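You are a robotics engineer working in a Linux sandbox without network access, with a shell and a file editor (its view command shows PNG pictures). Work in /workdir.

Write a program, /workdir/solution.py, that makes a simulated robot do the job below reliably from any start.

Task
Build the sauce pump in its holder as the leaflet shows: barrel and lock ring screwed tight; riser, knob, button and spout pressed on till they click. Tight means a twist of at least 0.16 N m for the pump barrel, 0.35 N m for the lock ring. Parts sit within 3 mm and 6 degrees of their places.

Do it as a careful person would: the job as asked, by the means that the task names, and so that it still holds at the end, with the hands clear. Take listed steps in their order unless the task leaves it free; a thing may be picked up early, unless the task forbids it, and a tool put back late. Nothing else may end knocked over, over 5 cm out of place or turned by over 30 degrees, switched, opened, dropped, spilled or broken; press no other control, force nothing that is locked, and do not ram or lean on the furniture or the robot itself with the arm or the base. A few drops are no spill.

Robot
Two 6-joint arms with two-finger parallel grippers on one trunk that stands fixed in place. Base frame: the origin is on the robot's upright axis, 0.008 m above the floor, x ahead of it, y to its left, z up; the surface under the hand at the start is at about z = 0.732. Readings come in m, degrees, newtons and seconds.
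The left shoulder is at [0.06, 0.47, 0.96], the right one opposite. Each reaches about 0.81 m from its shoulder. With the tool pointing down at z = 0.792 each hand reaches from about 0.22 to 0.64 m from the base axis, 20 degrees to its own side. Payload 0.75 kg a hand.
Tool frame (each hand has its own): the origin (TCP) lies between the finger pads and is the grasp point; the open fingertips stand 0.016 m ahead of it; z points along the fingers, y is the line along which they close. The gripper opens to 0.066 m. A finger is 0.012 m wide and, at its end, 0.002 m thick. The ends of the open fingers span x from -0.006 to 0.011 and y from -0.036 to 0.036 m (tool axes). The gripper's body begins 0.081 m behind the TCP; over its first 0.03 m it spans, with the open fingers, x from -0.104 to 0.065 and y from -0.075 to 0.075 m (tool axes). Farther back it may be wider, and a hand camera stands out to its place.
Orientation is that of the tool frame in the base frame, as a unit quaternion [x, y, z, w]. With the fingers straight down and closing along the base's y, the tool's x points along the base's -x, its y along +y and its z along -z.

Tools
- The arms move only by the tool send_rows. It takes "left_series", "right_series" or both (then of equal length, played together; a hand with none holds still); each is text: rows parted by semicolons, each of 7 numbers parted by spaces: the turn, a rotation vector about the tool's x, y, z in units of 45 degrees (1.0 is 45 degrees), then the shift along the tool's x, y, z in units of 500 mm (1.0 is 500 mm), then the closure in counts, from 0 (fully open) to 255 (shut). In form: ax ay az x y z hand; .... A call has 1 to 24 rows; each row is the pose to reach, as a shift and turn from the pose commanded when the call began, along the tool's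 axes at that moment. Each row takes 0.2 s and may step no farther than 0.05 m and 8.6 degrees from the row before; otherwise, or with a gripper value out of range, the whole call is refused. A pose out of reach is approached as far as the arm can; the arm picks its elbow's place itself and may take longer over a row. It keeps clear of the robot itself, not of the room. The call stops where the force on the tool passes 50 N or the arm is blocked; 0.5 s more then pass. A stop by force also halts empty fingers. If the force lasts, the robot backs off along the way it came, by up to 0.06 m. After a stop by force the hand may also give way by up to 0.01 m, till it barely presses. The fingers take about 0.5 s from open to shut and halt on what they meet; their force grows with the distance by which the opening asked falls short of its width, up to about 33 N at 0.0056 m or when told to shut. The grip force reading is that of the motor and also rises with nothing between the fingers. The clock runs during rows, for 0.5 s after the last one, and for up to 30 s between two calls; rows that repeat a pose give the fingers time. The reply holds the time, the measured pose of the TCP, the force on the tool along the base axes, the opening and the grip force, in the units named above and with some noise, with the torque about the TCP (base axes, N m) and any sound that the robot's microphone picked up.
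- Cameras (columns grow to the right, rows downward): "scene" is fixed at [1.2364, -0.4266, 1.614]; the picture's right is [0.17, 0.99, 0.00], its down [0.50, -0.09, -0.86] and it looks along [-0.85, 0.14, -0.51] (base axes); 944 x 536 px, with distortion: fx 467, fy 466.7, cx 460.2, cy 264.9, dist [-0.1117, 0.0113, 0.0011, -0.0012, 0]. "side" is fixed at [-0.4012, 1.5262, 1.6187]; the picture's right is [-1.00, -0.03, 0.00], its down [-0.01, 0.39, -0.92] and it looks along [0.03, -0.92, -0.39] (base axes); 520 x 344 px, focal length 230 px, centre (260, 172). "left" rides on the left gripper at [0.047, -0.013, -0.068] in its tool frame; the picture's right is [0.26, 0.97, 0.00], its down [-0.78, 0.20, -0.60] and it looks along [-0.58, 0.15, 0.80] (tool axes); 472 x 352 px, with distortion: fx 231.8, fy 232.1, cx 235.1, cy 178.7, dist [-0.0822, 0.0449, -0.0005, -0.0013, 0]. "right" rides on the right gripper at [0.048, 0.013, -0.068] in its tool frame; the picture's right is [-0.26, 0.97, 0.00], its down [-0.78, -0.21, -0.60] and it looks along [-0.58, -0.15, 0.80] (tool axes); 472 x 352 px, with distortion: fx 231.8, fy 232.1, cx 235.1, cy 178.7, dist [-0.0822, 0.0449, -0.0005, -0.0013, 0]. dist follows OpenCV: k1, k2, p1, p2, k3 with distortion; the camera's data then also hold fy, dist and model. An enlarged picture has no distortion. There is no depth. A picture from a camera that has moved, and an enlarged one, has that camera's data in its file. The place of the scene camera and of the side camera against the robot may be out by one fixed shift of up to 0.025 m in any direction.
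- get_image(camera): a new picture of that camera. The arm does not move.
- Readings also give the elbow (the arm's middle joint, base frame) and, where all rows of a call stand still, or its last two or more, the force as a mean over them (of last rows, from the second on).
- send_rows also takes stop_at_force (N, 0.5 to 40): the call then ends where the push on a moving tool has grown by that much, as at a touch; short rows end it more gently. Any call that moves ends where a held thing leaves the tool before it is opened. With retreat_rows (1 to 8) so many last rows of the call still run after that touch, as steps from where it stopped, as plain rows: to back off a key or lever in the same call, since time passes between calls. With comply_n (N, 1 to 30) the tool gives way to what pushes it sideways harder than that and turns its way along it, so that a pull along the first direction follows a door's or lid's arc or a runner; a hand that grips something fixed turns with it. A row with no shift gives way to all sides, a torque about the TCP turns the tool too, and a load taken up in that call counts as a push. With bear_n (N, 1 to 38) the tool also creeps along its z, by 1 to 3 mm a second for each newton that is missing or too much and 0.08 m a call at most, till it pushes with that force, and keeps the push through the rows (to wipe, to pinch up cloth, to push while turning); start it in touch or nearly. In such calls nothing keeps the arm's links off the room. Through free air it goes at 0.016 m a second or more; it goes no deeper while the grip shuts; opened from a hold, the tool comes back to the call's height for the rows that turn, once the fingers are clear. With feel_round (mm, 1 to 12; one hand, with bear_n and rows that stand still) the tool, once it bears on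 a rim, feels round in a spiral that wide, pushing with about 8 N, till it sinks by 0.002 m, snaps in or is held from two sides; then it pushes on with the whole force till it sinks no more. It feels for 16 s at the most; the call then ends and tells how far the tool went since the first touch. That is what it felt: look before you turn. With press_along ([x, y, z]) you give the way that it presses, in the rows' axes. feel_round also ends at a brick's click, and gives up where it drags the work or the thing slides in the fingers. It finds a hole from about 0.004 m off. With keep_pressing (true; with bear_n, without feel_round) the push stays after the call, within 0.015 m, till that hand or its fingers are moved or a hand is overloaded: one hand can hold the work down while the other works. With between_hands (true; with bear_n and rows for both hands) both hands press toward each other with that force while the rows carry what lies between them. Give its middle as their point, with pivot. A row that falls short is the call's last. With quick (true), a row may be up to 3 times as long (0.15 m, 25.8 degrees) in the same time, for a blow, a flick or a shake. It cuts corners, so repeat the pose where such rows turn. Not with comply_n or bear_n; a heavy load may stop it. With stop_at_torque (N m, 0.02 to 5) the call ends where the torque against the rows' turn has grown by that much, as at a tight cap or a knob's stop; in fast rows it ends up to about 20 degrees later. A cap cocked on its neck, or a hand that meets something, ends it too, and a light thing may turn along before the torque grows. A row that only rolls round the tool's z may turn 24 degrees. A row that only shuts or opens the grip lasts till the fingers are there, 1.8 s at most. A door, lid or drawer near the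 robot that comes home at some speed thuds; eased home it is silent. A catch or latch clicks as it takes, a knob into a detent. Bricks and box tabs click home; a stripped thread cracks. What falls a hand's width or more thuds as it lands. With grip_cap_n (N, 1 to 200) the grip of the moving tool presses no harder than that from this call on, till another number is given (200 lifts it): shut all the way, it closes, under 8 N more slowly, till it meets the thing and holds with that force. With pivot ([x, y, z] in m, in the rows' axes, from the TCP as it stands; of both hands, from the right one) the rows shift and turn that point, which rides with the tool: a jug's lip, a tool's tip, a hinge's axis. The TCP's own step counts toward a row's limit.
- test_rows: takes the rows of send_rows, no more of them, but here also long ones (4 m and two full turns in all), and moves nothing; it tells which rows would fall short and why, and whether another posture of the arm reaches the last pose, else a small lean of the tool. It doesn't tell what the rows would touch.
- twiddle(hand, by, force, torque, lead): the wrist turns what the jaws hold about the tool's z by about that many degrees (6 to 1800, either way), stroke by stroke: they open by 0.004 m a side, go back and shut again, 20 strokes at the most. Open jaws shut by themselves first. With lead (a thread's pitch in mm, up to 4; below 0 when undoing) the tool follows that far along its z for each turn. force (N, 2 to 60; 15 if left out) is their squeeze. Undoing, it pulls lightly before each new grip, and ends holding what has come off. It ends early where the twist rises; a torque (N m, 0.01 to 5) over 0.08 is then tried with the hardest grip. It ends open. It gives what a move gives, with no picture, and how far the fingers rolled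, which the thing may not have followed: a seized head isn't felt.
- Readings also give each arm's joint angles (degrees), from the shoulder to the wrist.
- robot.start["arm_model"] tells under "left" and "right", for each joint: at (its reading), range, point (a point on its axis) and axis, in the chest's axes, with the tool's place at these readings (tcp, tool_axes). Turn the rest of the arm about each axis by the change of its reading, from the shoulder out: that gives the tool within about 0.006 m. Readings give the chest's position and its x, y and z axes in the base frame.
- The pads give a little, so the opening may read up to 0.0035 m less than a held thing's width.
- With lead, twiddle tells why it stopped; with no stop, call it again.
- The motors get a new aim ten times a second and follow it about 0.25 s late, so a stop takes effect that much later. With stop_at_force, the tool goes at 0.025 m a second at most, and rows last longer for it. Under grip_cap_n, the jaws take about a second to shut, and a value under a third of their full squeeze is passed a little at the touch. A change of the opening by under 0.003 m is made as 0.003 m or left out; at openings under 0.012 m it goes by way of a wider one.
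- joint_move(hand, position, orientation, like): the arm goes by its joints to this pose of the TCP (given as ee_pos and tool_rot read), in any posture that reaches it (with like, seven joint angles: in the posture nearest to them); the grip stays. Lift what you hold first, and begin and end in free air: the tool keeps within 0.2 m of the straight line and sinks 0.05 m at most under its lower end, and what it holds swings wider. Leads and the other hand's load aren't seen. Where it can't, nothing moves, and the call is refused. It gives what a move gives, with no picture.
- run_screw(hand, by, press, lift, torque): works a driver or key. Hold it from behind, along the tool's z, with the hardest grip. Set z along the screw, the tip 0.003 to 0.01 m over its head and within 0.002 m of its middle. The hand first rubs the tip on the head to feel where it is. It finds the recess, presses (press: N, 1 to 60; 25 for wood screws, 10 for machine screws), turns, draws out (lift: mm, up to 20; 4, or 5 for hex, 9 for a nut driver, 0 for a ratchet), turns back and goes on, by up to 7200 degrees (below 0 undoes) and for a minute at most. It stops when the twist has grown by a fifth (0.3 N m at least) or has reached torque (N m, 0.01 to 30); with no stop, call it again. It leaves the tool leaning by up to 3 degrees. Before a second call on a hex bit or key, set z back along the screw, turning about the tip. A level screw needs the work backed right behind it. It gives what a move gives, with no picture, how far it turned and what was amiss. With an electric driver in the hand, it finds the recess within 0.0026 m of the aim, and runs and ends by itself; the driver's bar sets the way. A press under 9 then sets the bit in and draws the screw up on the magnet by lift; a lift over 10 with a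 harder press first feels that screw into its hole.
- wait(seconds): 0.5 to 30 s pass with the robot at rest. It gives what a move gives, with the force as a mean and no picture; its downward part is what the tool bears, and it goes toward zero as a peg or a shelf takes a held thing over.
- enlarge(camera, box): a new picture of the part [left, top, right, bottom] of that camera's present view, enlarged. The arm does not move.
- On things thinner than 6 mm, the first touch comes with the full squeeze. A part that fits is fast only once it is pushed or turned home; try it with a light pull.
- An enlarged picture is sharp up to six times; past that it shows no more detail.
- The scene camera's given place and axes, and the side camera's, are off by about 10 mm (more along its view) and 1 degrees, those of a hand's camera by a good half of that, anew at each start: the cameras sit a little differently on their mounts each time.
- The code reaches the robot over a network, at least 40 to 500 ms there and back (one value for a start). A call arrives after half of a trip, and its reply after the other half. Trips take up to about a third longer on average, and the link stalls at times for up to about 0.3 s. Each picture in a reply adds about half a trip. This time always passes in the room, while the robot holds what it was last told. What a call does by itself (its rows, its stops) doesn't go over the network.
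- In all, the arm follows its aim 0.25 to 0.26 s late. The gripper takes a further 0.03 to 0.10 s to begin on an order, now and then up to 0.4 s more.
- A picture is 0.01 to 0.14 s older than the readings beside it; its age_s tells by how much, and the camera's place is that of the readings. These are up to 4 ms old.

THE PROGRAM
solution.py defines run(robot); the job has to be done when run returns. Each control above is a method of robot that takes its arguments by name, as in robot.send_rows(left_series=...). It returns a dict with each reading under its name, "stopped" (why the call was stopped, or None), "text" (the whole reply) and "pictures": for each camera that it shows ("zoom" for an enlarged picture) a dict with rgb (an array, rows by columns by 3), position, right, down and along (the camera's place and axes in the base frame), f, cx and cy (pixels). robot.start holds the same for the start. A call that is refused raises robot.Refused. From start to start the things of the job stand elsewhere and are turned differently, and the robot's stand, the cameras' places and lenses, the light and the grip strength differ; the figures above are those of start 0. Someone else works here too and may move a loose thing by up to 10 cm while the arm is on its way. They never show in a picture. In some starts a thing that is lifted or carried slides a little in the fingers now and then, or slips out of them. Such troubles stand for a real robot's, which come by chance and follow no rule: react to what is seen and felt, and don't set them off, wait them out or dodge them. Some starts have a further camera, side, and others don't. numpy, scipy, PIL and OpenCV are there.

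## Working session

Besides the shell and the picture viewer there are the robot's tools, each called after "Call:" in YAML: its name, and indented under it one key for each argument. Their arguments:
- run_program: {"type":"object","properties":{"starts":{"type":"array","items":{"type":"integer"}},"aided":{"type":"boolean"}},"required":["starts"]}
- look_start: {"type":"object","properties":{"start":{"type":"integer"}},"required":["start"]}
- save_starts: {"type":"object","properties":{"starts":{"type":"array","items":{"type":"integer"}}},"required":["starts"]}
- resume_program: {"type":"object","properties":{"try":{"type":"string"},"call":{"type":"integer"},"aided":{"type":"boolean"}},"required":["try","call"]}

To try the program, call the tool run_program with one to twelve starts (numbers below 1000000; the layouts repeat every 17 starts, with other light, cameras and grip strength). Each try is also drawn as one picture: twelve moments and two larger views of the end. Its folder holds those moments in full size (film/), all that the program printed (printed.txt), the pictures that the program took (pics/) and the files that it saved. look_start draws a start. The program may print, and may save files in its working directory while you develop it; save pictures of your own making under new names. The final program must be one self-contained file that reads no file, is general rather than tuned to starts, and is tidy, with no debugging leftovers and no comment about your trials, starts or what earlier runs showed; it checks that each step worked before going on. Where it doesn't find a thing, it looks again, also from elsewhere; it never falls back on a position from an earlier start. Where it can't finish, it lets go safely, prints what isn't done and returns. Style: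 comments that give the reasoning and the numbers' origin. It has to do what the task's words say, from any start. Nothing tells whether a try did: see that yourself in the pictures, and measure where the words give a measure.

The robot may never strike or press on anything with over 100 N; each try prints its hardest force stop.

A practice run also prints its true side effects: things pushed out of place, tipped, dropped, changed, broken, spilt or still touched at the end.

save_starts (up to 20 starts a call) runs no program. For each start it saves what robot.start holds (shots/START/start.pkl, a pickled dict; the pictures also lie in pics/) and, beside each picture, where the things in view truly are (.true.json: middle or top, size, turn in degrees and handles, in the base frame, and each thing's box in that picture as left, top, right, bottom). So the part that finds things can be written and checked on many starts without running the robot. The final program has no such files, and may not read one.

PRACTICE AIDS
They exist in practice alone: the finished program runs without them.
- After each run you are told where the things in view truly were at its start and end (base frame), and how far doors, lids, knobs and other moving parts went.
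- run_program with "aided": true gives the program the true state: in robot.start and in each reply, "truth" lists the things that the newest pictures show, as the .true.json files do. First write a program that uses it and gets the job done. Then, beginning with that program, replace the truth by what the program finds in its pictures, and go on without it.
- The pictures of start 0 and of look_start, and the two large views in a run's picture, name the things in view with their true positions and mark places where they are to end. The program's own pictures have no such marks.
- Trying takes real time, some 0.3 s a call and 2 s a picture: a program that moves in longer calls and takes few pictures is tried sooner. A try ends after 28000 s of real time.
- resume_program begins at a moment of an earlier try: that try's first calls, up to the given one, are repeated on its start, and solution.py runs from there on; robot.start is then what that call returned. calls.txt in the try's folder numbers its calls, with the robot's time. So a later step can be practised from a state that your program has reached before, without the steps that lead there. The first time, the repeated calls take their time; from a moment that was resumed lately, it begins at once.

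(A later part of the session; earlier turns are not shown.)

```bash
cd /workdir && cat src/a_geometry.py src/b_arm.py
```

```text
from functools import cache, cached_property
from heapq import heappop, heappush
from itertools import count, product

import cv2
import numpy as np
from scipy.spatial import ConvexHull, cKDTree
from scipy.spatial.distance import cdist
from scipy.spatial.transform import Rotation

# Lengths are in metres and poses are 4 x 4 matrices in the base frame, unless a name says otherwise.
MM = 0.001
UP = np.array([0.0, 0.0, 1.0])


class Trouble(Exception):
    """A step did not work out."""


class Lost(Trouble):
    """A part is not where it was thought to be."""


# ---------------------------------------------------------------- geometry

def rot(vector):
    return cv2.Rodrigues(np.asarray(vector, float))[0]


def rotvec(matrix):
    return Rotation.from_matrix(matrix).as_rotvec()


def rot_x(degrees):
    return rot([np.radians(degrees), 0, 0])


def rot_y(degrees):
    return rot([0, np.radians(degrees), 0])


def rot_z(degrees):
    return rot([0, 0, np.radians(degrees)])


def pose(rotation=np.eye(3), position=(0, 0, 0)):
    result = np.eye(4)
    result[:3, :3], result[:3, 3] = rotation, position
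    return result


def inverse(frame):
    return pose(frame[:3, :3].T, -frame[:3, :3].T @ frame[:3, 3])


def apply(frame, points):
    return np.asarray(points) @ frame[:3, :3].T + frame[:3, 3]


def shifted(frame, shift):
    return pose(frame[:3, :3], frame[:3, 3] + shift)


def turned(frame, rotation, about):
    return pose(rotation @ frame[:3, :3], about + rotation @ (frame[:3, 3] - about))


def unit(vectors):
    return vectors / np.maximum(np.linalg.norm(vectors, axis=-1, keepdims=True), 1e-12)


def length(vector):
    return float(np.linalg.norm(vector))


def angle_between(a, b):
    return float(np.degrees(np.arctan2(length(np.cross(a, b)), np.dot(a, b))))


def bearing(vector):
    return float(np.degrees(np.arctan2(vector[1], vector[0])))


def wrap(degrees):
    return (degrees + 180) % 360 - 180


def between(start, end, share):
    turn = rotvec(start[:3, :3].T @ end[:3, :3])
    return pose(start[:3, :3] @ rot(turn * share), start[:3, 3] + share * (end[:3, 3] - start[:3, 3]))


def distance(a, b):
    """Metres and degrees between two poses."""
    return length(a[:3, 3] - b[:3, 3]), np.degrees(length(rotvec(a[:3, :3].T @ b[:3, :3])))


def tool_pose(position, heading, lean, roll=0):
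    """Fingers pointing down, then leant so that their tips point toward the heading."""
    return pose(rot_z(heading) @ rot_y(-lean) @ np.diag([-1.0, 1.0, -1.0]) @ rot_z(roll), position)


# ---------------------------------------------------------------- arms

# Link lengths and joint ranges as in robot.start["arm_model"], whose third joint is a dummy.
JOINTS = [0, 1, 3, 4, 5, 6]
UPPER_ARM = np.array([0.06, 0.0, 0.30])
FOREARM, HAND = 0.30, 0.1997
# The ranges are narrowed to stay clear of the stretched elbow and the straight wrist.
LOWEST = np.radians([-120, -70, 24, -110, 14, -171])
HIGHEST = np.radians([120, 68, 165, 110, 122, 171])
FULL_GAP = 0.066
STIFFNESS = np.array([150, 290, 370, 80, 135, 18])  # N m a radian, measured against the fixed holder
EASE = (0.5, 0.33, 0.22, 0.16, 0.12, 0.09, 0.06, 0.03, 0)


class Arm:
    """One arm. Poses and joints given to it are true ones: its calibration turns them into the motors' terms."""

    def __init__(self, robot, name):
        self.robot, self.name = robot, name
        self.side = 1 if name == "left" else -1
        self.shoulder = np.array([0.06, 0.47 * self.side, 0.96])
        self.offset = np.zeros(6)
        self.closure, self.snaps = 0, 0
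        self.read(robot.start)
        self.aim, self.doubt, self.stickiness = self.motors.copy(), np.full(6, 8.0), np.ones(6)
        self.given_mount = inverse(self.forward(self.motors)) @ given_place(robot.start["pictures"][name])
        self.mount = self.given_mount
        self.lens = robot.start["pictures"][name]

    def chain(self, q):
        """The tool's pose, and a point on each joint's axis and its direction. The left arm mirrors the right."""
        s = -self.side
        r = rot([0, 0, s * q[0]])
        axes = [s * UP, r[:, 1], r[:, 1]]
        r = r @ rot([0, q[1], 0])
        elbow = self.shoulder + r @ UPPER_ARM
        r = r @ rot([0, q[2] - np.pi / 2, 0])
        wrist = elbow + FOREARM * r[:, 0]
        axes.append(s * r[:, 0])
        r = r @ rot([s * q[3], 0, 0])
        axes.append(r[:, 1])
        r = r @ rot([0, q[4], 0])
        axes.append(s * r[:, 0])
        r = r @ rot([s * q[5], 0, 0])
        tool = pose(np.column_stack([-r[:, 2], r[:, 1], r[:, 0]]), wrist + HAND * r[:, 0])
        return tool, np.array([self.shoulder, self.shoulder, elbow, wrist, wrist, wrist]), np.array(axes)

    def forward(self, q):
        return self.chain(q)[0]

    def solve(self, tools):
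        """Joints (elbow up, wrist bent down) for one pose or a stack of them, and whether they are in range."""
        tools = np.asarray(tools)
        reach = tools[..., :3, 3] - HAND * tools[..., :3, 2] - self.shoulder
        heading = np.arctan2(reach[..., 1], reach[..., 0])
        out, span = np.hypot(reach[..., 0], reach[..., 1]), np.linalg.norm(reach, axis=-1)
        upper, crank = length(UPPER_ARM), np.arctan2(UPPER_ARM[0], UPPER_ARM[2])
        bend = np.arccos(np.clip((span ** 2 - upper ** 2 - FOREARM ** 2) / (2 * upper * FOREARM), -1, 1))
        rise = np.arctan2(FOREARM * np.sin(bend), upper + FOREARM * np.cos(bend))
        q1, q2 = np.arctan2(out, reach[..., 2]) - rise - crank, bend + crank
        pitch = q1 + q2 - np.pi / 2
        along = np.stack([np.cos(heading) * np.cos(pitch), np.sin(heading) * np.cos(pitch), -np.sin(pitch)], -1)
        across = np.stack([-np.sin(heading), np.cos(heading), 0 * heading], -1)
        normal = np.cross(along, across)
        x, y, z = (tools[..., :3, k] for k in range(3))
        q3 = np.arctan2((z * across).sum(-1), -(z * normal).sum(-1))
        q4 = np.arccos(np.clip((z * along).sum(-1), -1, 1))
        q5 = np.arctan2((y * along).sum(-1), -(x * along).sum(-1))
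        s = -self.side
        q = np.stack([s * heading, q1, q2, s * q3, q4, s * q5], -1)
        return q, np.all((q > LOWEST) & (q < HIGHEST), axis=-1)

    def reaches(self, tools):
        return bool(np.all(self.solve(tools)[1]))

    def postures(self, tools):
        """Joints for poses that were planned to be in range, and may since have shifted a little."""
        q = self.solve(tools)[0]
        if np.any(np.maximum(LOWEST - q, q - HIGHEST) > np.radians(5)):
            raise Trouble("the arm does not reach there")
        return q

    @property
    def q(self):
        return self.motors + self.offset

    @property
    def tool(self):
        return self.forward(self.q)

    def read(self, reply):
        """Take in a reply. The joints read to 0.1 degrees only, so the TCP's place (0.1 mm) sharpens them."""
        self.reply = reply
        coarse = np.radians(np.array(reply[self.name + "_joint angles"])[JOINTS])
        tool, points, axes = self.chain(coarse)
        lever = np.cross(axes, tool[:3, 3] - points).T
        miss = np.array(reply[self.name + "_ee_pos"]) - tool[:3, 3]
        self.motors = coarse + lever.T @ np.linalg.solve(lever @ lever.T + 0.02 * np.eye(3), miss)
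        self.gap = reply[self.name + "_finger_gap"]
        self.force = np.array(reply[self.name + "_ft_force"])
        self.moment = np.array(reply[self.name + "_moment"])
        self.snaps += any(sound in str(reply.get("heard")) for sound in ("snap", "click"))

    def friction(self, q):
        """How far each joint sags beyond its aim, and how far friction makes it drag behind.

        Measured on both arms. The shoulder's figures grow with the wrist's distance, that is with its load.
        """
        reach = UPPER_ARM[0] * np.cos(q[1]) + UPPER_ARM[2] * np.sin(q[1]) + FOREARM * np.sin(q[1] + q[2])
        return (np.radians([0, 2.4 * reach + 0.13, 0.4, 0, 0, 0]),
                np.radians([0.16, 1.2 * reach + 0.52, 0.35, 0.17, 0.2, 0.2]) * self.stickiness)

    def send(self, aims):
        """Play aims as rows, split so that no row steps too far."""
        rows, last = [], self.aim
        for aim in aims:
            shift, turn = distance(self.forward(last), self.forward(aim))
            pieces = int(max(shift / 0.046, turn / 8.0)) + 1
            rows += [last + (aim - last) * (k + 1) / pieces for k in range(pieces)]
            last = aim
        for first in range(0, len(rows), 24):
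            origin, text = inverse(self.forward(self.aim)), []
            for aim in rows[first:first + 24]:
                step = origin @ self.forward(aim)
                numbers = np.r_[np.degrees(rotvec(step[:3, :3])) / 45, step[:3, 3] / 0.5]
                text.append(" ".join(f"{n:.5f}" for n in numbers) + f" {self.closure}")
            self.aim = aim
            self.read(self.robot.send_rows(**{self.name + "_series": ";".join(text)}))
            if self.reply["stopped"]:
                self.aim, self.doubt = self.motors.copy(), np.full(6, 8.0)
                if "left the tool" in self.reply["stopped"]:
                    raise Lost("it slipped out of the fingers")
                raise Trouble("the arm met something")

    def lead(self, path):
        """Aims that take the joints through postures against their friction, and how far each last turns one way."""
        aims, last, run = [], self.motors, np.zeros(6)
        for q in np.asarray(path) - self.offset:
            sag, drag = self.friction(q)
            step = np.where(np.abs(q - last) > np.radians(0.03), q - last, 0)
            last, run = last + step, np.where(step * run < 0, 0, run) + step
            aims.append(q - sag + drag * np.clip(run / np.radians(0.15), -1, 1))
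        return aims, run

    def follow(self, path, ease=False):
        """Go through postures in free air."""
        aims, run = self.lead(path)
        step = path[-1] - (path[-2] if len(path) > 1 else self.q)
        # Ending in tiny steps halves the scatter. After a fast end the wrist needs a little longer to arrive.
        tail = EASE if ease else [0] * int(min(1 + np.degrees(np.abs(step).max()) / 2, 3))
        self.send(aims[:-1] + [aims[-1] - share * step for share in tail])
        self.learn(np.sign(run) * (np.abs(run) > np.radians(0.6)))

    def bear(self, tools, force, point=(0, 0, 0)):
        """Go through poses in touch with the work, pushing a point of the tool down.

        Each joint is wound up by its own share of the load. Aiming lower instead would also push the work sideways.
        """
        path = self.postures(tools)
        aims = self.lead(path)[0]
        for aim, q in zip(aims, path):
            tool, joints, axes = self.chain(q)
            torques = -force * np.cross(axes, apply(tool, point) - joints)[:, 2]
            if force:
                sag, drag = self.friction(q)
                aim[1] = q[1] - self.offset[1] - sag[1] + drag[1]
            aim += torques / STIFFNESS
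        self.send(aims)

    def learn(self, ways):
        """Correct the aim and the friction: a joint that was just moved one way trails by exactly its drag."""
        sag, drag = self.friction(self.motors)
        lead = self.motors - sag - self.aim
        miss = np.where(ways, lead + ways * drag, lead - np.clip(lead, -drag, drag))
        gain = self.doubt / (self.doubt + 1)
        self.aim = self.aim + gain * miss
        self.stickiness = np.clip(self.stickiness * (1 - 0.15 * (1 - gain) * ways * miss / drag), 0.5, 1.6)
        self.doubt = np.where(ways, self.doubt * (1 - gain) + 0.25, self.doubt)

    def line(self, start, goal, step=0.03):
        shift, turn = distance(start, goal)
        count = int(max(shift / step, turn / 7)) + 1
        return self.postures([between(start, goal, (k + 1) / count) for k in range(count)])

    def arc(self, start, goal, step=0.04):
        """Postures from start to goal with all joints turning evenly, which never leaves their ranges."""
        coarse = [self.forward(start + (goal - start) * k / 8) for k in range(9)]
        shift, turn = np.max([distance(a, b) for a, b in zip(coarse, coarse[1:])], axis=0) * 8
        count = int(max(shift / step, turn / 7.5)) + 1
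        return np.array([start + (goal - start) * (k + 1) / count for k in range(count)])

    def move(self, goal, step=0.03):
        self.follow(self.line(self.tool, goal, step))

    def settle(self, goal, way, tolerance, point=(0, 0, 0), tries=5):
        """Come to a pose along a way, and come again while a point of the tool misses by more than tolerance.

        Each move lands about a millimetre off by chance, and a small correction would not overcome the friction.
        """
        path = self.line(self.tool, goal, 5 * MM)
        for _ in range(tries):
            self.follow(path, True)
            miss = apply(self.tool, point) - apply(goal, point)
            log("  settle", miss / MM)
            if length(miss - 0.5 * (miss @ way) * way) < tolerance:
                break
            path, tolerance = self.solve([shifted(goal, -back * MM * way) for back in (12, 12, 7, 3, 0)])[0], 1.15 * tolerance

    def want_gap(self, gap):
        self.closure = int(round(255 * (1 - np.clip(gap / FULL_GAP, 0, 1))))

    def set_gap(self, gap):
        self.want_gap(gap)
        self.send([self.aim])

    def picture(self):
        return View(self.robot.get_image(camera=self.name)["pictures"][self.name], self)

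    def close_up(self, points, margin=1.15):
        """An enlarged picture that just holds these points, or a plain one if they are spread widely."""
        plain = View(self.lens, self, self.motors)
        pixels, size = plain.project(points), np.array(plain.rgb.shape[1::-1])
        low, high = np.clip(pixels.min(0), 0, size), np.clip(pixels.max(0), 0, size)
        half = size / 2 * max(margin * np.max((high - low) / size), 1 / 6)
        if half[0] > 0.42 * size[0]:
            return self.picture()
        middle = np.clip((low + high) / 2, half, size - half)
        box = [int(round(n)) for n in np.r_[middle - half, middle + half]]
        return View(self.robot.enlarge(camera=self.name, box=box)["pictures"]["zoom"], self)
```

```bash
cd /workdir && cat src/c_view.py src/d_calibrate.py src/e_shapes.py
```

```text
# ---------------------------------------------------------------- pictures

def given_place(picture):
    """The camera's pose as the robot reckons it (x right, y down, z along)."""
    u, _, v = np.linalg.svd(np.column_stack([picture["right"], picture["down"], picture["along"]]))
    return pose(u @ v, picture["position"])


class View:
    """A picture of a hand camera, with its true place."""

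    def __init__(self, picture, arm, motors=None):
        self.arm, self.gap, self.rgb = arm, arm.gap, picture["rgb"]
        self.focal = np.array([picture["f"], picture.get("fy", picture["f"])])
        self.centre = np.array([picture["cx"], picture["cy"]])
        self.dist = np.array(picture.get("dist", np.zeros(5)), float)
        self.motors = arm.solve(given_place(picture) @ inverse(arm.given_mount))[0] if motors is None else motors
        self.locate()

    def locate(self):
        self.tool = self.arm.forward(self.motors + self.arm.offset)
        self.place = self.tool @ self.arm.mount
        self.eye = self.place[:3, 3]
        self.hiders = fingers_at(self.tool, self.gap)

    def clear(self):
        """A mask of the pixels that are well clear of the hand's own fingers."""
        height, width = self.rgb.shape[:2]
        pixels = np.stack(np.meshgrid(np.arange(2, width, 4), np.arange(2, height, 4)), -1)
        points = self.eye + 0.2 * unit(self.rays(pixels)) @ self.place[:3, :3].T
        hidden = np.any([shape.hides(apply(inverse(place), points), apply(inverse(place), self.eye))
                         for shape, place in self.hiders], axis=0)
        mask = cv2.erode((~hidden).reshape(pixels.shape[:2]).astype(np.uint8), np.ones((5, 5)))
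        return cv2.resize(mask, (width, height), interpolation=cv2.INTER_NEAREST)

    @cached_property
    def edges(self):
        return edge_field(self.rgb)

    def project(self, points):
        """Pixels of points; those behind the camera or far off its axis come out beyond the picture."""
        local = (points - self.eye) @ self.place[:3, :3]
        depth = np.maximum(local[..., 2], 1e-3)
        x, y = local[..., 0] / depth, local[..., 1] / depth
        if self.dist.any():
            k1, k2, p1, p2, k3 = self.dist
            r2 = np.minimum(x * x + y * y, 2.2)
            scale = 1 + r2 * (k1 + r2 * (k2 + r2 * k3))
            x, y = (x * scale + 2 * p1 * x * y + p2 * (r2 + 2 * x * x),
                    y * scale + 2 * p2 * x * y + p1 * (r2 + 2 * y * y))
        return np.stack([x, y], -1) * self.focal + self.centre

    def rays(self, pixels):
        """Directions in the camera's own axes."""
        matrix = np.array([[self.focal[0], 0, self.centre[0]], [0, self.focal[1], self.centre[1]], [0, 0, 1]])
        flat = cv2.undistortPointsIter(np.asarray(pixels, float).reshape(-1, 1, 2), matrix, self.dist,
                                       None, None, (cv2.TERM_CRITERIA_COUNT, 12, 0)).reshape(-1, 2)
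        return np.c_[flat, np.ones(len(flat))]

    def contains(self, pixels, margin=2):
        size = np.array(self.rgb.shape[1::-1])
        return np.all((pixels >= margin) & (pixels <= size - 1 - margin), axis=-1)


# ---------------------------------------------------------------- calibration
# The readings are off mainly by a fixed error in each joint and in each camera's mount. The veins of the table
# top, seen from many postures, must fall on one plane: that gives these errors and the table's height.

# Joint postures (degrees, alike for both arms) that keep the hand 0.2 m above the table, show each spot within
# reach three times or more from above, and differ enough to tell the errors apart.
SURVEY = np.radians([
    (55, 12, 88, -17, 43, -159), (61, 29, 60, -29, 98, -89), (34, 49, 36, -20, 81, -140), (35, 45, 35, -12, 74, -159),
    (36, 46, 36, -32, 85, -164), (5, 21, 79, -15, 55, -159), (-6, 22, 69, -17, 67, -121), (10, 3, 96, -31, 96, -98),
    (-1, -22, 124, -33, 73, -114), (15, -31, 129, 2, 79, 1), (20, 22, 78, 10, 95, -10), (-28, -6, 114, 38, 63, 79),
    (1, 10, 94, -9, 41, 163), (-8, 20, 67, 6, 72, 135), (27, 19, 82, 33, 62, 81), (59, -4, 112, -10, 34, 163)])
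PARKED = np.radians([-10, -35, 120, 0, 90, 0])


def vein_features(view, table):
    """SIFT features of the table top as seen from straight above: their places, descriptors and rays."""
    cell, half = 0.0012, 0.30
    foot = view.eye + 0.12 * unit(view.place[:3, 2] * [1, 1, 0])
    x, y = np.meshgrid(np.arange(max(foot[0] - half, 0.2), min(foot[0] + half, 0.8), cell),
                       np.arange(foot[1] - half, foot[1] + half, cell), indexing="ij")
    grid = np.stack([x, y, np.full_like(x, table)], -1)
    pixels = view.project(grid).astype(np.float32)
    steep = (view.eye[2] - table) > 0.55 * np.linalg.norm(grid - view.eye, axis=-1)
    usable = cv2.remap(view.clear(), pixels, None, cv2.INTER_NEAREST) * steep
    grey = cv2.remap(view.rgb.sum(-1, dtype=np.float32), pixels, None, cv2.INTER_CUBIC,
                     borderMode=cv2.BORDER_REPLICATE)
    grey = np.log(grey.clip(30))
    grey = np.clip(128 + 400 * (grey - cv2.blur(grey, (41, 41))), 0, 255).astype(np.uint8)
    sift = cv2.SIFT_create(contrastThreshold=0.03)
    keys = sift.detect(grey, cv2.erode(usable.astype(np.uint8), np.ones((7, 7))))
    keys, descriptors = sift.compute(grey, sorted(keys, key=lambda key: -key.response)[:700])
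    if len(keys) < 20:
        return None
    # SIFT finds features on a doubled picture and reports them a quarter pixel too far.
    cells = np.array([key.pt[::-1] for key in keys]) - 0.25
    places = np.c_[grid[0, 0, :2] + cells * cell, np.full(len(keys), table)]
    return places, descriptors, view.rays(view.project(places))


def vein_matches(views, table):
    """For each feature seen twice: the numbers of the two views and the two rays."""
    features, matches = [vein_features(view, table) for view in views], []
    for i, a in enumerate(features):
        for j, b in enumerate(features[:i]):
            if a is None or b is None:
                continue
            # Errors of 6 degrees move a point by up to 4 cm in each view.
            cost = np.where(cdist(a[0], b[0]) < 0.08, 2 - 2 * unit(a[1]) @ unit(b[1]).T, 4)
            best, second = np.partition(cost, 1, axis=1)[:, :2].T
            rows = np.nonzero((best < 0.55 * second) & (second < 4))[0]
            if len(rows) < 10:
                continue
            columns = cost[rows].argmin(1)
            _, inliers = cv2.findHomography(a[0][rows, :2], b[0][columns, :2], cv2.RANSAC, 0.0015)
            if inliers is not None and inliers.sum() >= 10:
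                keep = inliers.ravel() > 0
                matches += [(i, j, p, q) for p, q in zip(a[2][rows[keep]], b[2][columns[keep]])]
    return [np.array(column) for column in zip(*matches)]


def calibrate(arms, views, table):
    """Fit joint offsets and camera mounts. Returns the table's height and the median miss of the matches."""
    first, second, rays_a, rays_b = vein_matches(views, table)
    # Spread of each unknown: joints 2 degrees, mount 6 mm and 0.6 degrees, table 15 mm.
    spread = np.r_[np.tile([0.035] * 6 + [0.006] * 3 + [0.01] * 3, len(arms)), 0.015]
    # All matches of a view share its encoder steps, so busy views must not outweigh the others.
    load = np.bincount(np.r_[first, second], minlength=len(views))
    weight = 1 / (0.0005 * np.sqrt(1 + (load[first] + load[second]) / 60))

    def misses(x):
        for arm, own in zip(arms, x[:-1].reshape(-1, 12)):
            arm.offset = own[:6]
            arm.mount = pose(rot(own[9:]) @ arm.given_mount[:3, :3], arm.given_mount[:3, 3] + own[6:9])
        for view in views:
            view.locate()
        places, height, spots = np.array([view.place for view in views]), table + x[-1], []
        for index, rays in ((first, rays_a), (second, rays_b)):
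            eyes, ways = places[index, :3, 3], np.einsum("nij,nj->ni", places[index, :3, :3], rays)
            spots.append(eyes[:, :2] + ways[:, :2] * ((height - eyes[:, 2]) / ways[:, 2])[:, None])
        return (spots[0] - spots[1]) * 0.3 / (places[:, 2, 3].mean() - height)

    x = np.zeros(len(spread))
    for tolerance in (0.03, 0.01, 0.004, 0.002, 0.001, 0.001, 0.001, 0.001):
        miss = misses(x)
        slopes = np.stack([misses(x + 1e-5 * step) - miss for step in np.eye(len(x))], -1) / 1e-5
        trust = (weight / np.sqrt(1 + (np.linalg.norm(miss, axis=1) / tolerance) ** 2))[:, None]
        a = np.vstack([(slopes * trust[..., None]).reshape(-1, len(x)), np.diag(1 / spread)])
        x = x - np.linalg.lstsq(a, np.r_[(miss * trust).ravel(), x / spread], rcond=None)[0]
    return table + x[-1], float(np.median(np.linalg.norm(misses(x), axis=1)))


# ---------------------------------------------------------------- shapes
# A shape tells how far a point lies from it (for collisions and hidden lines) and which lines a camera sees on it.
# Dimensions are given in millimetres.

def outline(*discs):
    """Points and outward normals round the convex hull of discs (x, y, radius)."""
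    discs = np.array(discs, float) * MM
    angles = np.radians(np.arange(0, 360, 0.25))
    normals = np.c_[np.cos(angles), np.sin(angles)]
    outermost = discs[np.argmax(normals @ discs[:, :2].T + discs[:, 2], axis=1)]
    return outermost[:, :2] + outermost[:, 2:] * normals, normals


def rectangle(long, wide):
    return [(x * long / 2, y * wide / 2, 0) for x in (-1, 1) for y in (-1, 1)]


class Swept:
    """A profile of (radius, height) corners swept round the z axis, or round a core given as a hull of discs.

    The profile runs outward, up and inward; one that begins and ends at radius 0 fills its core.
    """
    CELL = 0.2 * MM

    def __init__(self, profile, core=((0, 0, 0),), at=(0, 0, 0), rotation=np.eye(3)):
        self.corners = np.array(profile, float) * MM
        self.frame = pose(rotation, np.array(at) * MM)
        self.core, self.normals = outline(*core)
        self.round = len(core) == 1
        self.solid = self.corners[0, 0] == 0
        closed = self.corners.copy()
        if self.solid:
            closed = np.vstack([[-1, closed[0, 1]], closed, [-1, closed[-1, 1]]])
        self.low, self.high = self.corners.min(0) - 5 * MM, self.corners.max(0) + 5 * MM
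        grid = np.stack(np.meshgrid(*[np.arange(a, b + self.CELL, self.CELL) for a, b in zip(self.low, self.high)],
                                    indexing="ij"), -1)
        nearest, crossings = np.inf, 0
        for a, b in zip(closed, np.roll(closed, -1, axis=0)):
            offset = grid - a
            share = np.clip(offset @ unit(b - a) / max(length(b - a), 1e-9), 0, 1)
            nearest = np.minimum(nearest, np.linalg.norm(offset - share[..., None] * (b - a), axis=-1))
            left = offset[..., 1] * (b - a)[0] > offset[..., 0] * (b - a)[1]
            crossings += ((a[1] > grid[..., 1]) != (b[1] > grid[..., 1])) & (left == (b[1] > a[1]))
        self.field = np.where(crossings % 2, -nearest, nearest)
        self.points = apply(self.frame, np.vstack([self.ring(r, z, 2 * MM)[0] for r, z in self.corners]))

    def depth(self, points):
        local = (points - self.frame[:3, 3]) @ self.frame[:3, :3]
        if self.round:
            radius = np.hypot(local[..., 0], local[..., 1])
        else:
            normals = self.normals[::20]
            radius = (local[..., :2] @ normals.T - (self.core[::20] * normals).sum(1)).max(-1)
        r, z = np.clip(radius, self.low[0], self.high[0]), np.clip(local[..., 2], self.low[1], self.high[1])
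        near = self.field[((r - self.low[0]) / self.CELL + 0.5).astype(int),
                          ((z - self.low[1]) / self.CELL + 0.5).astype(int)]
        return near + np.hypot(np.maximum(radius - r, 0 if self.solid else r - radius), local[..., 2] - z)

    def ring(self, radius, height, step):
        """Evenly spaced points, with tangents, on the line that one corner of the profile draws."""
        path = self.core + max(radius, 0.01 * MM) * self.normals
        path = np.vstack([path, path[:1]])
        run = np.r_[0, np.cumsum(np.linalg.norm(np.diff(path, axis=0), axis=1))]
        count = int(run[-1] / step) + 1
        marks = (np.arange(count) + 0.5) * run[-1] / count
        turn = np.interp(marks, run, np.linspace(0, 2 * np.pi, len(run)))
        return (np.c_[np.interp(marks, run, path[:, 0]), np.interp(marks, run, path[:, 1]), np.full(count, height)],
                np.c_[-np.sin(turn), np.cos(turn), np.zeros(count)])

    def lines(self, eye, step):
        """Points and tangents of the corners' rings, and of the outlines where the faces turn away from the eye."""
        eye = (eye - self.frame[:3, 3]) @ self.frame[:3, :3]
        found = [self.ring(r, z, step) for r, z in self.corners if r > 0]
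        out = ((eye[:2] - self.core) * self.normals).sum(1)
        for a, b in zip(self.corners, np.roll(self.corners, -1, axis=0)):
            if abs(b[1] - a[1]) < 0.5 * step or a[0] == b[0] == 0:
                continue
            facing = (b[1] - a[1]) * (out - a[0]) - (b[0] - a[0]) * (eye[2] - a[1]) > 0
            count = int(length(b - a) / step) + 1
            for k in np.nonzero(facing != np.roll(facing, 1))[0]:
                start, end = (np.r_[self.core[k] + r * self.normals[k], z] for r, z in (a, b))
                found.append((start + np.outer((np.arange(count) + 0.5) / count, end - start),
                              np.tile(unit(end - start), (count, 1))))
        points, tangents = (np.vstack(column) for column in zip(*found))
        return apply(self.frame, points), tangents @ self.frame[:3, :3].T


class Wire:
    """All points within a radius of a path: a bent tube or, if the path is one point, a ball."""

    def __init__(self, path, radius):
        path, self.radius = np.array(path, float) * MM, radius * MM
        run = np.r_[0, np.cumsum(np.linalg.norm(np.diff(path, axis=0), axis=1))]
        marks = np.linspace(0, run[-1], int(run[-1] / (0.5 * MM)) + 1)
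        self.path = np.stack([np.interp(marks, run, column) for column in path.T], -1)
        self.tree = cKDTree(self.path)
        ways = unit(np.array([way for way in np.ndindex(3, 3, 3) if way != (1, 1, 1)]) - 1.0)
        self.points = (self.path[::8, None] + self.radius * ways).reshape(-1, 3)

    def depth(self, points):
        return self.tree.query(points)[0] - self.radius

    def lines(self, eye, step):
        if len(self.path) == 1:
            sight = unit(self.path - eye)
            first = unit(np.cross(sight, [0.6, 0.7, 0.1]))
            angles = np.arange(0, 2 * np.pi, step / self.radius)[:, None]
            middles, sides = self.path, np.cos(angles) * first + np.sin(angles) * np.cross(sight, first)
        else:
            # A thin tube gets more points than its length is worth, as it tells most about the turn of its part.
            every = slice(None, None, max(int(step / (1.2 * MM)), 1))
            middles, sight = np.tile(self.path[every], (2, 1)), np.tile(unit(self.path[every] - eye), (2, 1))
            ahead = np.gradient(self.path, axis=0)[every]
            sides = unit(np.cross(sight, np.vstack([ahead, -ahead])))
        sine = self.radius / np.linalg.norm(middles - eye, axis=1, keepdims=True)
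        return middles + self.radius * (sides * np.sqrt(1 - sine ** 2) - sight * sine), np.cross(sight, sides)


class Hull:
    """A convex solid, of which no lines are used."""

    def __init__(self, corners):
        self.points = np.array(corners, float) * MM
        self.faces = np.unique(ConvexHull(self.points).equations.round(6), axis=0)

    def depth(self, points):
        return (points @ self.faces[:, :3].T + self.faces[:, 3]).max(-1)


class Shape:
    """Solids, less cavities."""

    def __init__(self, *solids, cavities=()):
        self.solids, self.cavities = solids, cavities
        self.points = np.vstack([solid.points for solid in solids])
        self.middle = (self.points.min(0) + self.points.max(0)) / 2
        self.radius = np.linalg.norm(self.points - self.middle, axis=1).max()

    def depth(self, points):
        inner = np.min([solid.depth(points) for solid in self.solids], axis=0)
        return np.max([inner] + [-cavity.depth(points) for cavity in self.cavities], axis=0)

    @cached_property
    def skin(self):
        """Points spread over the surface, a few millimetres apart: random ones are slid onto it."""
        spacing, chance = max(3 * MM, self.radius / 18), np.random.default_rng(0)
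        points = chance.uniform(self.points.min(0) - 3 * MM, self.points.max(0) + 3 * MM, (12000, 3))
        for _ in range(3):
            slope = np.stack([self.depth(points + step) - self.depth(points - step) for step in 0.5 * MM * np.eye(3)], -1)
            points -= unit(slope) * self.depth(points)[:, None]
        points = np.vstack([self.points, points])
        points = points[np.abs(self.depth(points)) < 0.3 * MM]
        return points[np.unique(np.round(points / spacing), axis=0, return_index=True)[1]]

    def lines(self, eye, step):
        found = [piece.lines(eye, step) for piece in (*self.solids, *self.cavities)]
        points, tangents = (np.vstack(column) for column in zip(*found))
        keep = np.abs(self.depth(points)) < 0.25 * MM
        return points[keep], tangents[keep]

    def hides(self, points, eye):
        """Whether the shape stands between these points and the eye, found by stepping along each sight line."""
        ways = unit(eye - points)
        nearest = ((self.middle - points) * ways).sum(1)
        half = self.radius ** 2 - ((points + nearest[:, None] * ways - self.middle) ** 2).sum(1)
        half = np.sqrt(np.maximum(half, 0))
        gone = np.maximum(nearest - half, 0.8 * MM)
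        end = np.minimum(nearest + half, np.linalg.norm(eye - points, axis=1))
        hidden, going = np.zeros(len(points), bool), np.nonzero(gone < end)[0]
        for count in range(40):
            if not len(going):
                break
            depth = self.depth(points[going] + gone[going, None] * ways[going])
            hidden[going] = depth < -0.2 * MM
            gone[going] += np.maximum(depth, (0.6 + 0.05 * count) * MM)
            going = going[~hidden[going] & (gone[going] < end[going])]
        return hidden
```

```bash
cd /workdir && cat src/f_parts.py src/g_gripper.py src/h_fit.py
```

```text
# ---------------------------------------------------------------- the parts
# Measured in close-ups. Each part's frame is at its foot, z up as it sits in the pump. The pump's own frame is the
# holder's: on the table under the barrel, x toward the riser.

SPAN = 66  # from the barrel's axis to the riser's
EGG = ((0, 0, 10), (SPAN, 0, 0))


def bore(radius, top, *floors, x=0):
    """A round cavity, open above; floors are (radius, height) from the deepest up."""
    steps = [corner for (r, z), (_, above) in zip(floors, floors[1:]) for corner in ((r, z), (r, above))]
    return Swept([(0, floors[0][1]), *steps, floors[-1], (radius, top), (radius, top + 2), (0, top + 2)], at=(x, 0, 0))


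class Kind:
    """A kind of thing. symmetry is "none", "round", "reversible" (round, with like ends) or "ball"."""

    def __init__(self, name, colour, symmetry, shape, usual=(0,), count=1):
        self.name, self.colour, self.symmetry, self.shape = name, colour, symmetry, shape
        self.usual, self.count = usual, count

    def apart(self, a, b):
        """How far the thing moves between two poses, leaving out turns that do not show."""
        arm = self.shape.radius * (self.symmetry != "ball")
        marks = self.shape.middle + arm * np.array([[0, 0, 1], [0, 0, -1], [self.symmetry == "none", 0, 0]])
        return np.linalg.norm(apply(a, marks) - apply(b, marks), axis=1).max()

    def like(self, place, other=None):
        """The same pose, turned as near to another as its symmetry allows; by default so that its y lies level."""
        if self.symmetry == "none":
            return place
        axis = place[:3, 2]
        if other is None:
            axis = UP if self.symmetry == "ball" else -axis if self.symmetry == "reversible" and axis[2] < 0 else axis
            rotation = rot_z(bearing(axis)) @ rot_y(angle_between(axis, UP))
        elif self.symmetry == "ball":
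            rotation = other[:3, :3]
        else:
            rotation = Rotation.align_vectors(axis, other[:3, 2])[0].as_matrix() @ other[:3, :3]
        return pose(rotation, apply(place, self.shape.middle) - rotation @ self.shape.middle)

    def usual_rests(self):
        return [rest for rest in self.rests if any(abs(angle_between(rest[:3, 2], UP) - tilt) < 6 for tilt in self.usual)]

    @cached_property
    def centre(self):
        """Its centre of mass."""
        cloud = np.random.default_rng(0).uniform(self.shape.points.min(0), self.shape.points.max(0), (20000, 3))
        return cloud[self.shape.depth(cloud) < 0].mean(0)

    def leanings(self, rest):
        """A rest, and poses on the edge of its foot from which it safely falls back into that rest."""
        def tipped(heading, tilt):
            place = turned(rest, rot_z(heading) @ rot_y(tilt) @ rot_z(-heading), apply(rest, self.centre))
            return shifted(place, -apply(place, self.shape.points)[:, 2].min() * UP)

        found = [rest]
        for heading in bearing(rest[:3, 0] if abs(rest[2, 0]) < 0.7 else rest[:3, 2]) + np.arange(0, 360, 90):
            rises = np.diff([apply(tipped(heading, tilt), self.centre)[2] for tilt in range(3, 49, 3)]) > 0.02 * MM
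            tilt = 0.55 * (3 + 3 * np.argmin([*rises, False]))
            found += [tipped(heading, tilt)] if tilt > 12 else []
        return found

    @cached_property
    def rests(self):
        """Its poses on a level top, middle over the origin: upright, and where else its centre of mass lies low."""
        chance, points = np.random.default_rng(0), self.shape.points
        if self.symmetry == "none":
            ups = unit(np.vstack([np.unique(-ConvexHull(points).equations[:, :3].round(2), axis=0),
                                  chance.normal(size=(1500, 3))]))
        else:
            last = {"round": 180, "reversible": 90, "ball": 0}[self.symmetry]
            ups = np.array([[np.sin(a), 0, np.cos(a)] for a in np.radians(range(last + 1))])
        heights = ups @ self.centre - (ups @ points.T).min(1)
        steady = np.where(ups @ ups.T > np.cos(np.radians(14)), heights, 1).argmin(1) == np.arange(len(ups))
        rests = []
        for up in [UP, *ups[steady & (heights < 2.5 * heights.min()) & (ups[:, 2] < 0.95)]]:
            rotation = Rotation.align_vectors(UP, up)[0].as_matrix()
            rests.append(pose(rotation, -np.r_[(rotation @ self.shape.middle)[:2], (points @ up).min()]))
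        return rests


HOLDER = Kind("holder", "black", "none", Shape(
    Swept([(0, 0), (0.01, 0), (0.01, 5), (0, 5)], rectangle(177, 118.5), at=(27.7, 0, 0)),
    Swept([(18.8, 5), (29.3, 5), (29.3, 18), (18.8, 18)], EGG),
    *[Swept([(0, 5), (4, 5), (4, 7.5), (0, 7.5)], at=(x, y, 0)) for x in (-53.5, 109) for y in (-51, 51)]))
BOARD = Kind("drying board", "blue", "none", Shape(
    Swept([(0, 0), (0.01, 0), (0.01, 8), (0, 8)], rectangle(208, 88)),
    *[Swept([(0, 8), (7.7, 8), (7.7, 22), (0, 22)], at=(x, 0, 0)) for x in (-75, -15)],
    *[Swept([(5.2, 8), (8.6, 8), (8.6, 13), (5.2, 13)], at=(75, y, 0)) for y in (-22, 22)]))
LEAFLET = Kind("leaflet", "white", "none", Shape(
    Swept([(0, -4), (0.01, -4), (0.01, 0), (0, 0)], rectangle(297, 420), at=(69, 0, 134), rotation=rot_y(-62))))
DISH = Kind("dish", "white", "none", Shape(
    Swept([(0, 0), (4, 0), (8, 14), (5, 14), (2, 3), (0, 3)], rectangle(214, 84))), count=2)
BLOCK = Kind("valve block", "white", "none", Shape(
    Swept([(0, 0), (17.9, 0), (17.9, 34), (0, 34)], EGG),
    cavities=[bore(22.8, 34, (8.7, 12), (22.8, 18.3)), bore(12.8, 34, (8.7, 12), (12.8, 18.3), x=SPAN)]))
BALL = Kind("valve ball", "steel", "ball", Shape(Wire([(0, 0, 8)], 8)), count=2)
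BARREL = Kind("pump barrel", "steel", "round", Shape(Swept(
    [(17.8, 0), (21.5, 0), (21.5, 9.1), (21.5, 76), (26.7, 76), (26.7, 85.5), (21.3, 85.5), (21.3, 101), (17.8, 101)]
)), usual=(90,))
RISER = Kind("riser pipe", "steel", "round", Shape(Swept(
    [(8.7, 0), (11.9, 0), (11.9, 79.2), (15.8, 79.2), (15.8, 85), (11.9, 85), (11.9, 92), (8.9, 92), (8.9, 108),
     (7.7, 109), (5.9, 109), (5.9, 82), (8.7, 82)])), usual=(90,))
SPRING = Kind("return spring", "steel", "reversible", Shape(Swept([(14.2, 0), (17, 0), (17, 44), (14.2, 44)])))
PISTON = Kind("piston", "white", "round", Shape(Swept(
    [(0, 0), (13, 0), (13, 2.5), (17.4, 2.5), (17.4, 7.5), (17.4, 10.4), (17.4, 16), (4.5, 16), (4.5, 95), (3.2, 95),
     (3.2, 105), (2.2, 106), (0, 106)])))
GUIDE = Kind("rod guide", "yellow", "round", Shape(Swept(
    [(5.1, 0), (17, 0), (17, 10.3), (20.9, 10.3), (20.9, 13.8), (11, 13.8), (11, 23.6), (10.6, 24), (5.9, 24),
     (5.1, 23.2)])))
LID = Kind("pump lid", "steel", "none", Shape(
    Swept([(0, 0), (74.8, 0), (74.8, 14), (71.9, 14), (71.9, 2), (0, 2)], at=(22, 0, 0)),
    cavities=[bore(22.8, 2, (22.8, -2)), bore(13, 2, (13, -2), x=SPAN)]))
LOCK_RING = Kind("lock ring", "black", "round", Shape(Swept(
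    [(22, 0), (28.2, 0), (28.2, 18.8), (27.2, 19), (27.2, 22), (13, 22), (12.2, 21.2), (12.2, 18), (22, 18)])))
RING = Kind("portion ring", "green", "reversible", Shape(Swept(
    [(5, 0.8), (5.9, 0), (12, 0.3), (12, 8.7), (5.9, 9), (5, 8.2)])), count=2)
KNOB = Kind("pump knob", "black", "round", Shape(Swept(
    [(0, 10), (3.5, 10), (3.5, 0), (10.8, 0), (10.8, 11.2), (21, 15), (21, 17.7), (21, 22.6), (20.5, 23), (14.2, 23),
     (13.4, 22.2), (13.4, 18), (0, 18)])))
BUTTON = Kind("colour button", "red", "round", Shape(Swept(
    [(0, 0), (12.3, 0), (12.9, 0.8), (12.9, 12.4), (10.4, 15), (0, 15)])))
SPOUT = Kind("spout", "steel", "none", Shape(
    Swept([(0, 17), (9.3, 17), (9.3, 0), (13.5, 0), (13.5, 18.8), (13.5, 29.2), (9.2, 33.6), (0, 33.6)]),
    Wire([(13, 0, 25.8), (42, 0, 26.2), (46.2, 0, 24.8), (48.7, 0, 20.8)], 4.5),
    Swept([(0, 0), (4.5, 0), (4.5, 7), (0, 7)], at=(51.9, 0, 14), rotation=rot_y(-25))), usual=(90, 180))
PARTS = (BLOCK, BALL, BARREL, RISER, SPRING, PISTON, GUIDE, LID, LOCK_RING, RING, KNOB, BUTTON, SPOUT)
CARRIERS = (HOLDER, BOARD, LID, RING)  # other things may lie on these


# ---------------------------------------------------------------- the gripper
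# Measured in pictures that one hand took of the other. Sections are (z, x from, x to, y from, y to) in tool axes.

def lofted(*sections):
    return Hull([(x, y, z) for z, *spans in sections for x in spans[:2] for y in spans[2:]])


FINGER_SECTIONS = ((16, -2.3, 8.3, 0, 2), (-35, -24, 21, 3.5, 22), (-50, -30, 29, 5, 25), (-75, -28, 20, 5, 25))
FINGERS = {side: Shape(lofted(*[(z, x0, x1, side * y0, side * y1) for z, x0, x1, y0, y1 in FINGER_SECTIONS]))
           for side in (1, -1)}
HAND_BODY = Shape(lofted((-75, -42, 28, -75, 75), (-110, -42, 28, -75, 75)),
                  lofted((-70, 28, 66, -25, 25), (-96, 28, 66, -25, 25)),
                  lofted((-93, -108, -100, -23, 23), (-115, -120, -42, -23, 23), (-141, -85, -42, -23, 23)),
                  lofted((-110, -45, 30, -35, 35), (-230, -40, 40, -35, 35)))


def fingers_at(tool, gap):
    return [(shape, tool @ pose(position=[0, side * gap / 2, 0])) for side, shape in FINGERS.items()]


# ---------------------------------------------------------------- fitting shapes to pictures

def edge_field(rgb, blur=0.7):
    """Per pixel the colour gradient as a vector of doubled angle, so that both senses of an edge count alike."""
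    # The root evens out the contrast on black and on white parts.
    shades = cv2.GaussianBlur(np.sqrt(rgb.astype(np.float32) + 4), (0, 0), blur)
    gx, gy = (cv2.Sobel(shades, cv2.CV_32F, dx, 1 - dx, scale=1 / 8) for dx in (1, 0))
    field = np.dstack([(gx * gx - gy * gy).sum(-1), (2 * gx * gy).sum(-1)])
    return field / np.sqrt(np.hypot(field[..., :1], field[..., 1:]) + 1e-9)


def sample(image, pixels):
    """Values of an image at an array of rows by columns by 2 pixels."""
    return cv2.remap(image, pixels.astype(np.float32), None, cv2.INTER_LINEAR)


class Sighting:
    """The lines of a shape that one view should show, and how their pixels move when the shape moves."""

    def __init__(self, view, shape, place, moves, hiders):
        self.view = view
        eye = apply(inverse(place), view.eye)
        self.pixel = length(eye - shape.middle) / view.focal[0]
        points, tangents = shape.lines(eye, max(shape.radius / 25, 2.5 * self.pixel))
        keep = np.nonzero(view.contains(view.project(apply(place, points)), 4))[0]
        for other, its_place in [(shape, place), *view.hiders, *hiders]:
            back = inverse(its_place)
            keep = keep[~other.hides(apply(back @ place, points[keep]), apply(back, view.eye))]
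        self.points, self.tangents = points[keep], tangents[keep]
        self.follow(place, moves)

    def follow(self, place, moves):
        view, points = self.view, apply(place, self.points)
        self.pixels = view.project(points)
        ahead = unit(view.project(points + 0.1 * MM * self.tangents @ place[:3, :3].T) - self.pixels)
        self.across = np.c_[-ahead[:, 1], ahead[:, 0]]
        self.doubled = np.c_[self.across[:, 0] ** 2 - self.across[:, 1] ** 2, 2 * self.across.prod(1)]
        self.slopes = np.stack([view.project(apply(move, points)) - self.pixels for move in moves], -1) * 100

    def support(self, changes, blur):
        """For each change of pose, how well the lines then lie on edges, give or take blur (metres)."""
        field = self.view.edges
        strength = np.hypot(field[..., :1], field[..., 1:])
        field = cv2.GaussianBlur(field / (strength + 0.3), (0, 0), max(blur / self.pixel, 0.5))
        every = slice(None, None, len(self.points) // 150 + 1)
        pixels = self.pixels[every] + np.einsum("pak,ck->cpa", self.slopes[every], changes)
        return (sample(field, pixels) * self.doubled[every]).sum(-1).mean(-1)

    def edges_near(self, reach):
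        """Edges met across each line within reach (pixels): their offsets and how sure each is (0 to 1)."""
        offsets = np.arange(-reach - 3, reach + 3.1, 0.75)
        field = sample(self.view.edges, self.pixels[:, None] + offsets[:, None] * self.across[:, None])
        along = (field * self.doubled[:, None]).sum(-1)
        strength = np.maximum(along - 1.2 * np.sqrt(np.maximum((field ** 2).sum(-1) - along ** 2, 0)), 0)
        before, here, after = strength[:, :-2], strength[:, 1:-1], strength[:, 2:]
        # Sharpening leaves weak echoes beside each strong edge.
        strongest = cv2.dilate(here, np.ones((1, 9)))
        sure = (here > before) * (here >= after) * here ** 2 / (here ** 2 + 0.15 * strongest ** 2 + 0.012)
        shift = 0.375 * (after - before) / np.maximum(2 * here - before - after, 1e-6)
        return offsets[1:-1] + np.clip(shift, -0.4, 0.4), sure


def fit(shape, place, views, spread, frame=None, hiders=(), search=True):
    """The pose near place that best lays the shape's lines on the views' edges, and the share of lines met.

    spread says how far off place may be along (mm) and about (degrees) the axes of frame.
    """
    frame = pose(position=apply(place, shape.middle)) if frame is None else frame
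    spread = np.r_[np.array(spread[:3]) * MM, np.radians(spread[3:])]

    def moved(change):
        return frame @ pose(rot(change[3:] * spread[3:]), change[:3] * spread[:3]) @ inverse(frame)

    def look(change):
        seen = [Sighting(view, shape, moved(change) @ place, moves, hiders) for view in views]
        return [sighting for sighting in seen if len(sighting.points) >= 8]

    moves, change = [moved(0.01 * step) for step in np.eye(6)], np.zeros(6)
    sightings = look(change)
    if not sightings:
        return place, 0.0
    width = max(spread[:3].max(), spread[3:].max() * shape.radius)
    if search:
        # Random poses, drawn ever closer round the best ones so far.
        chance, best = np.random.default_rng(0), np.zeros((1, 6))
        for scale in (1, 0.4, 0.16):
            changes = best[chance.integers(len(best), size=1200)] + scale * chance.normal(size=(1200, 6))
            support = sum(sighting.support(changes, 0.2 * scale * width) for sighting in sightings)
            best = changes[np.argsort(-support * np.exp(-0.01 * (changes ** 2).sum(1)))[:8]]
        change, width = best[0], 0.25 * width
        sightings = look(change) or sightings
    # The cameras' places are known to a millimetre only, so each view but the last may shift by about that much.
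    state = np.r_[change, np.zeros(2 * len(sightings))]
    for tolerance in (width, width / 2, width / 4, 0, 0, 0, 0):
        information, pull, met = np.eye(len(state)), -state, []
        for k, sighting in enumerate(sightings):
            own, play = np.r_[:6, 6 + 2 * k, 7 + 2 * k], (sighting is not sightings[-1]) * 0.7 * MM / sighting.pixel
            sighting.follow(moved(state[:6]) @ place, moves)
            sighting.pixels += play * state[own[6:]]
            # The shapes are measured to about 0.2 mm.
            sigma = max(max(tolerance, 0.25 * MM) / sighting.pixel, 0.9)
            offsets, sure = sighting.edges_near(3 * sigma)
            chances = sure * np.exp(-0.5 * (offsets / sigma) ** 2)
            total = chances.sum(1)
            slopes = np.c_[np.einsum("pak,pa->pk", sighting.slopes, sighting.across), play * sighting.across]
            # Neighbouring points err alike, so a view counts as 40 measurements at the most.
            weight = min(1, 40 / len(total)) / sigma ** 2 / (total + 0.15)
            information[np.ix_(own, own)] += slopes.T @ (slopes * (weight * total)[:, None])
            pull[own] += slopes.T @ (weight * (chances * offsets).sum(1))
            met.append(chances.max(1))
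        state = state + 1.2 * np.linalg.solve(information, pull)
    return moved(state[:6]) @ place, float(np.concatenate(met).mean())
```

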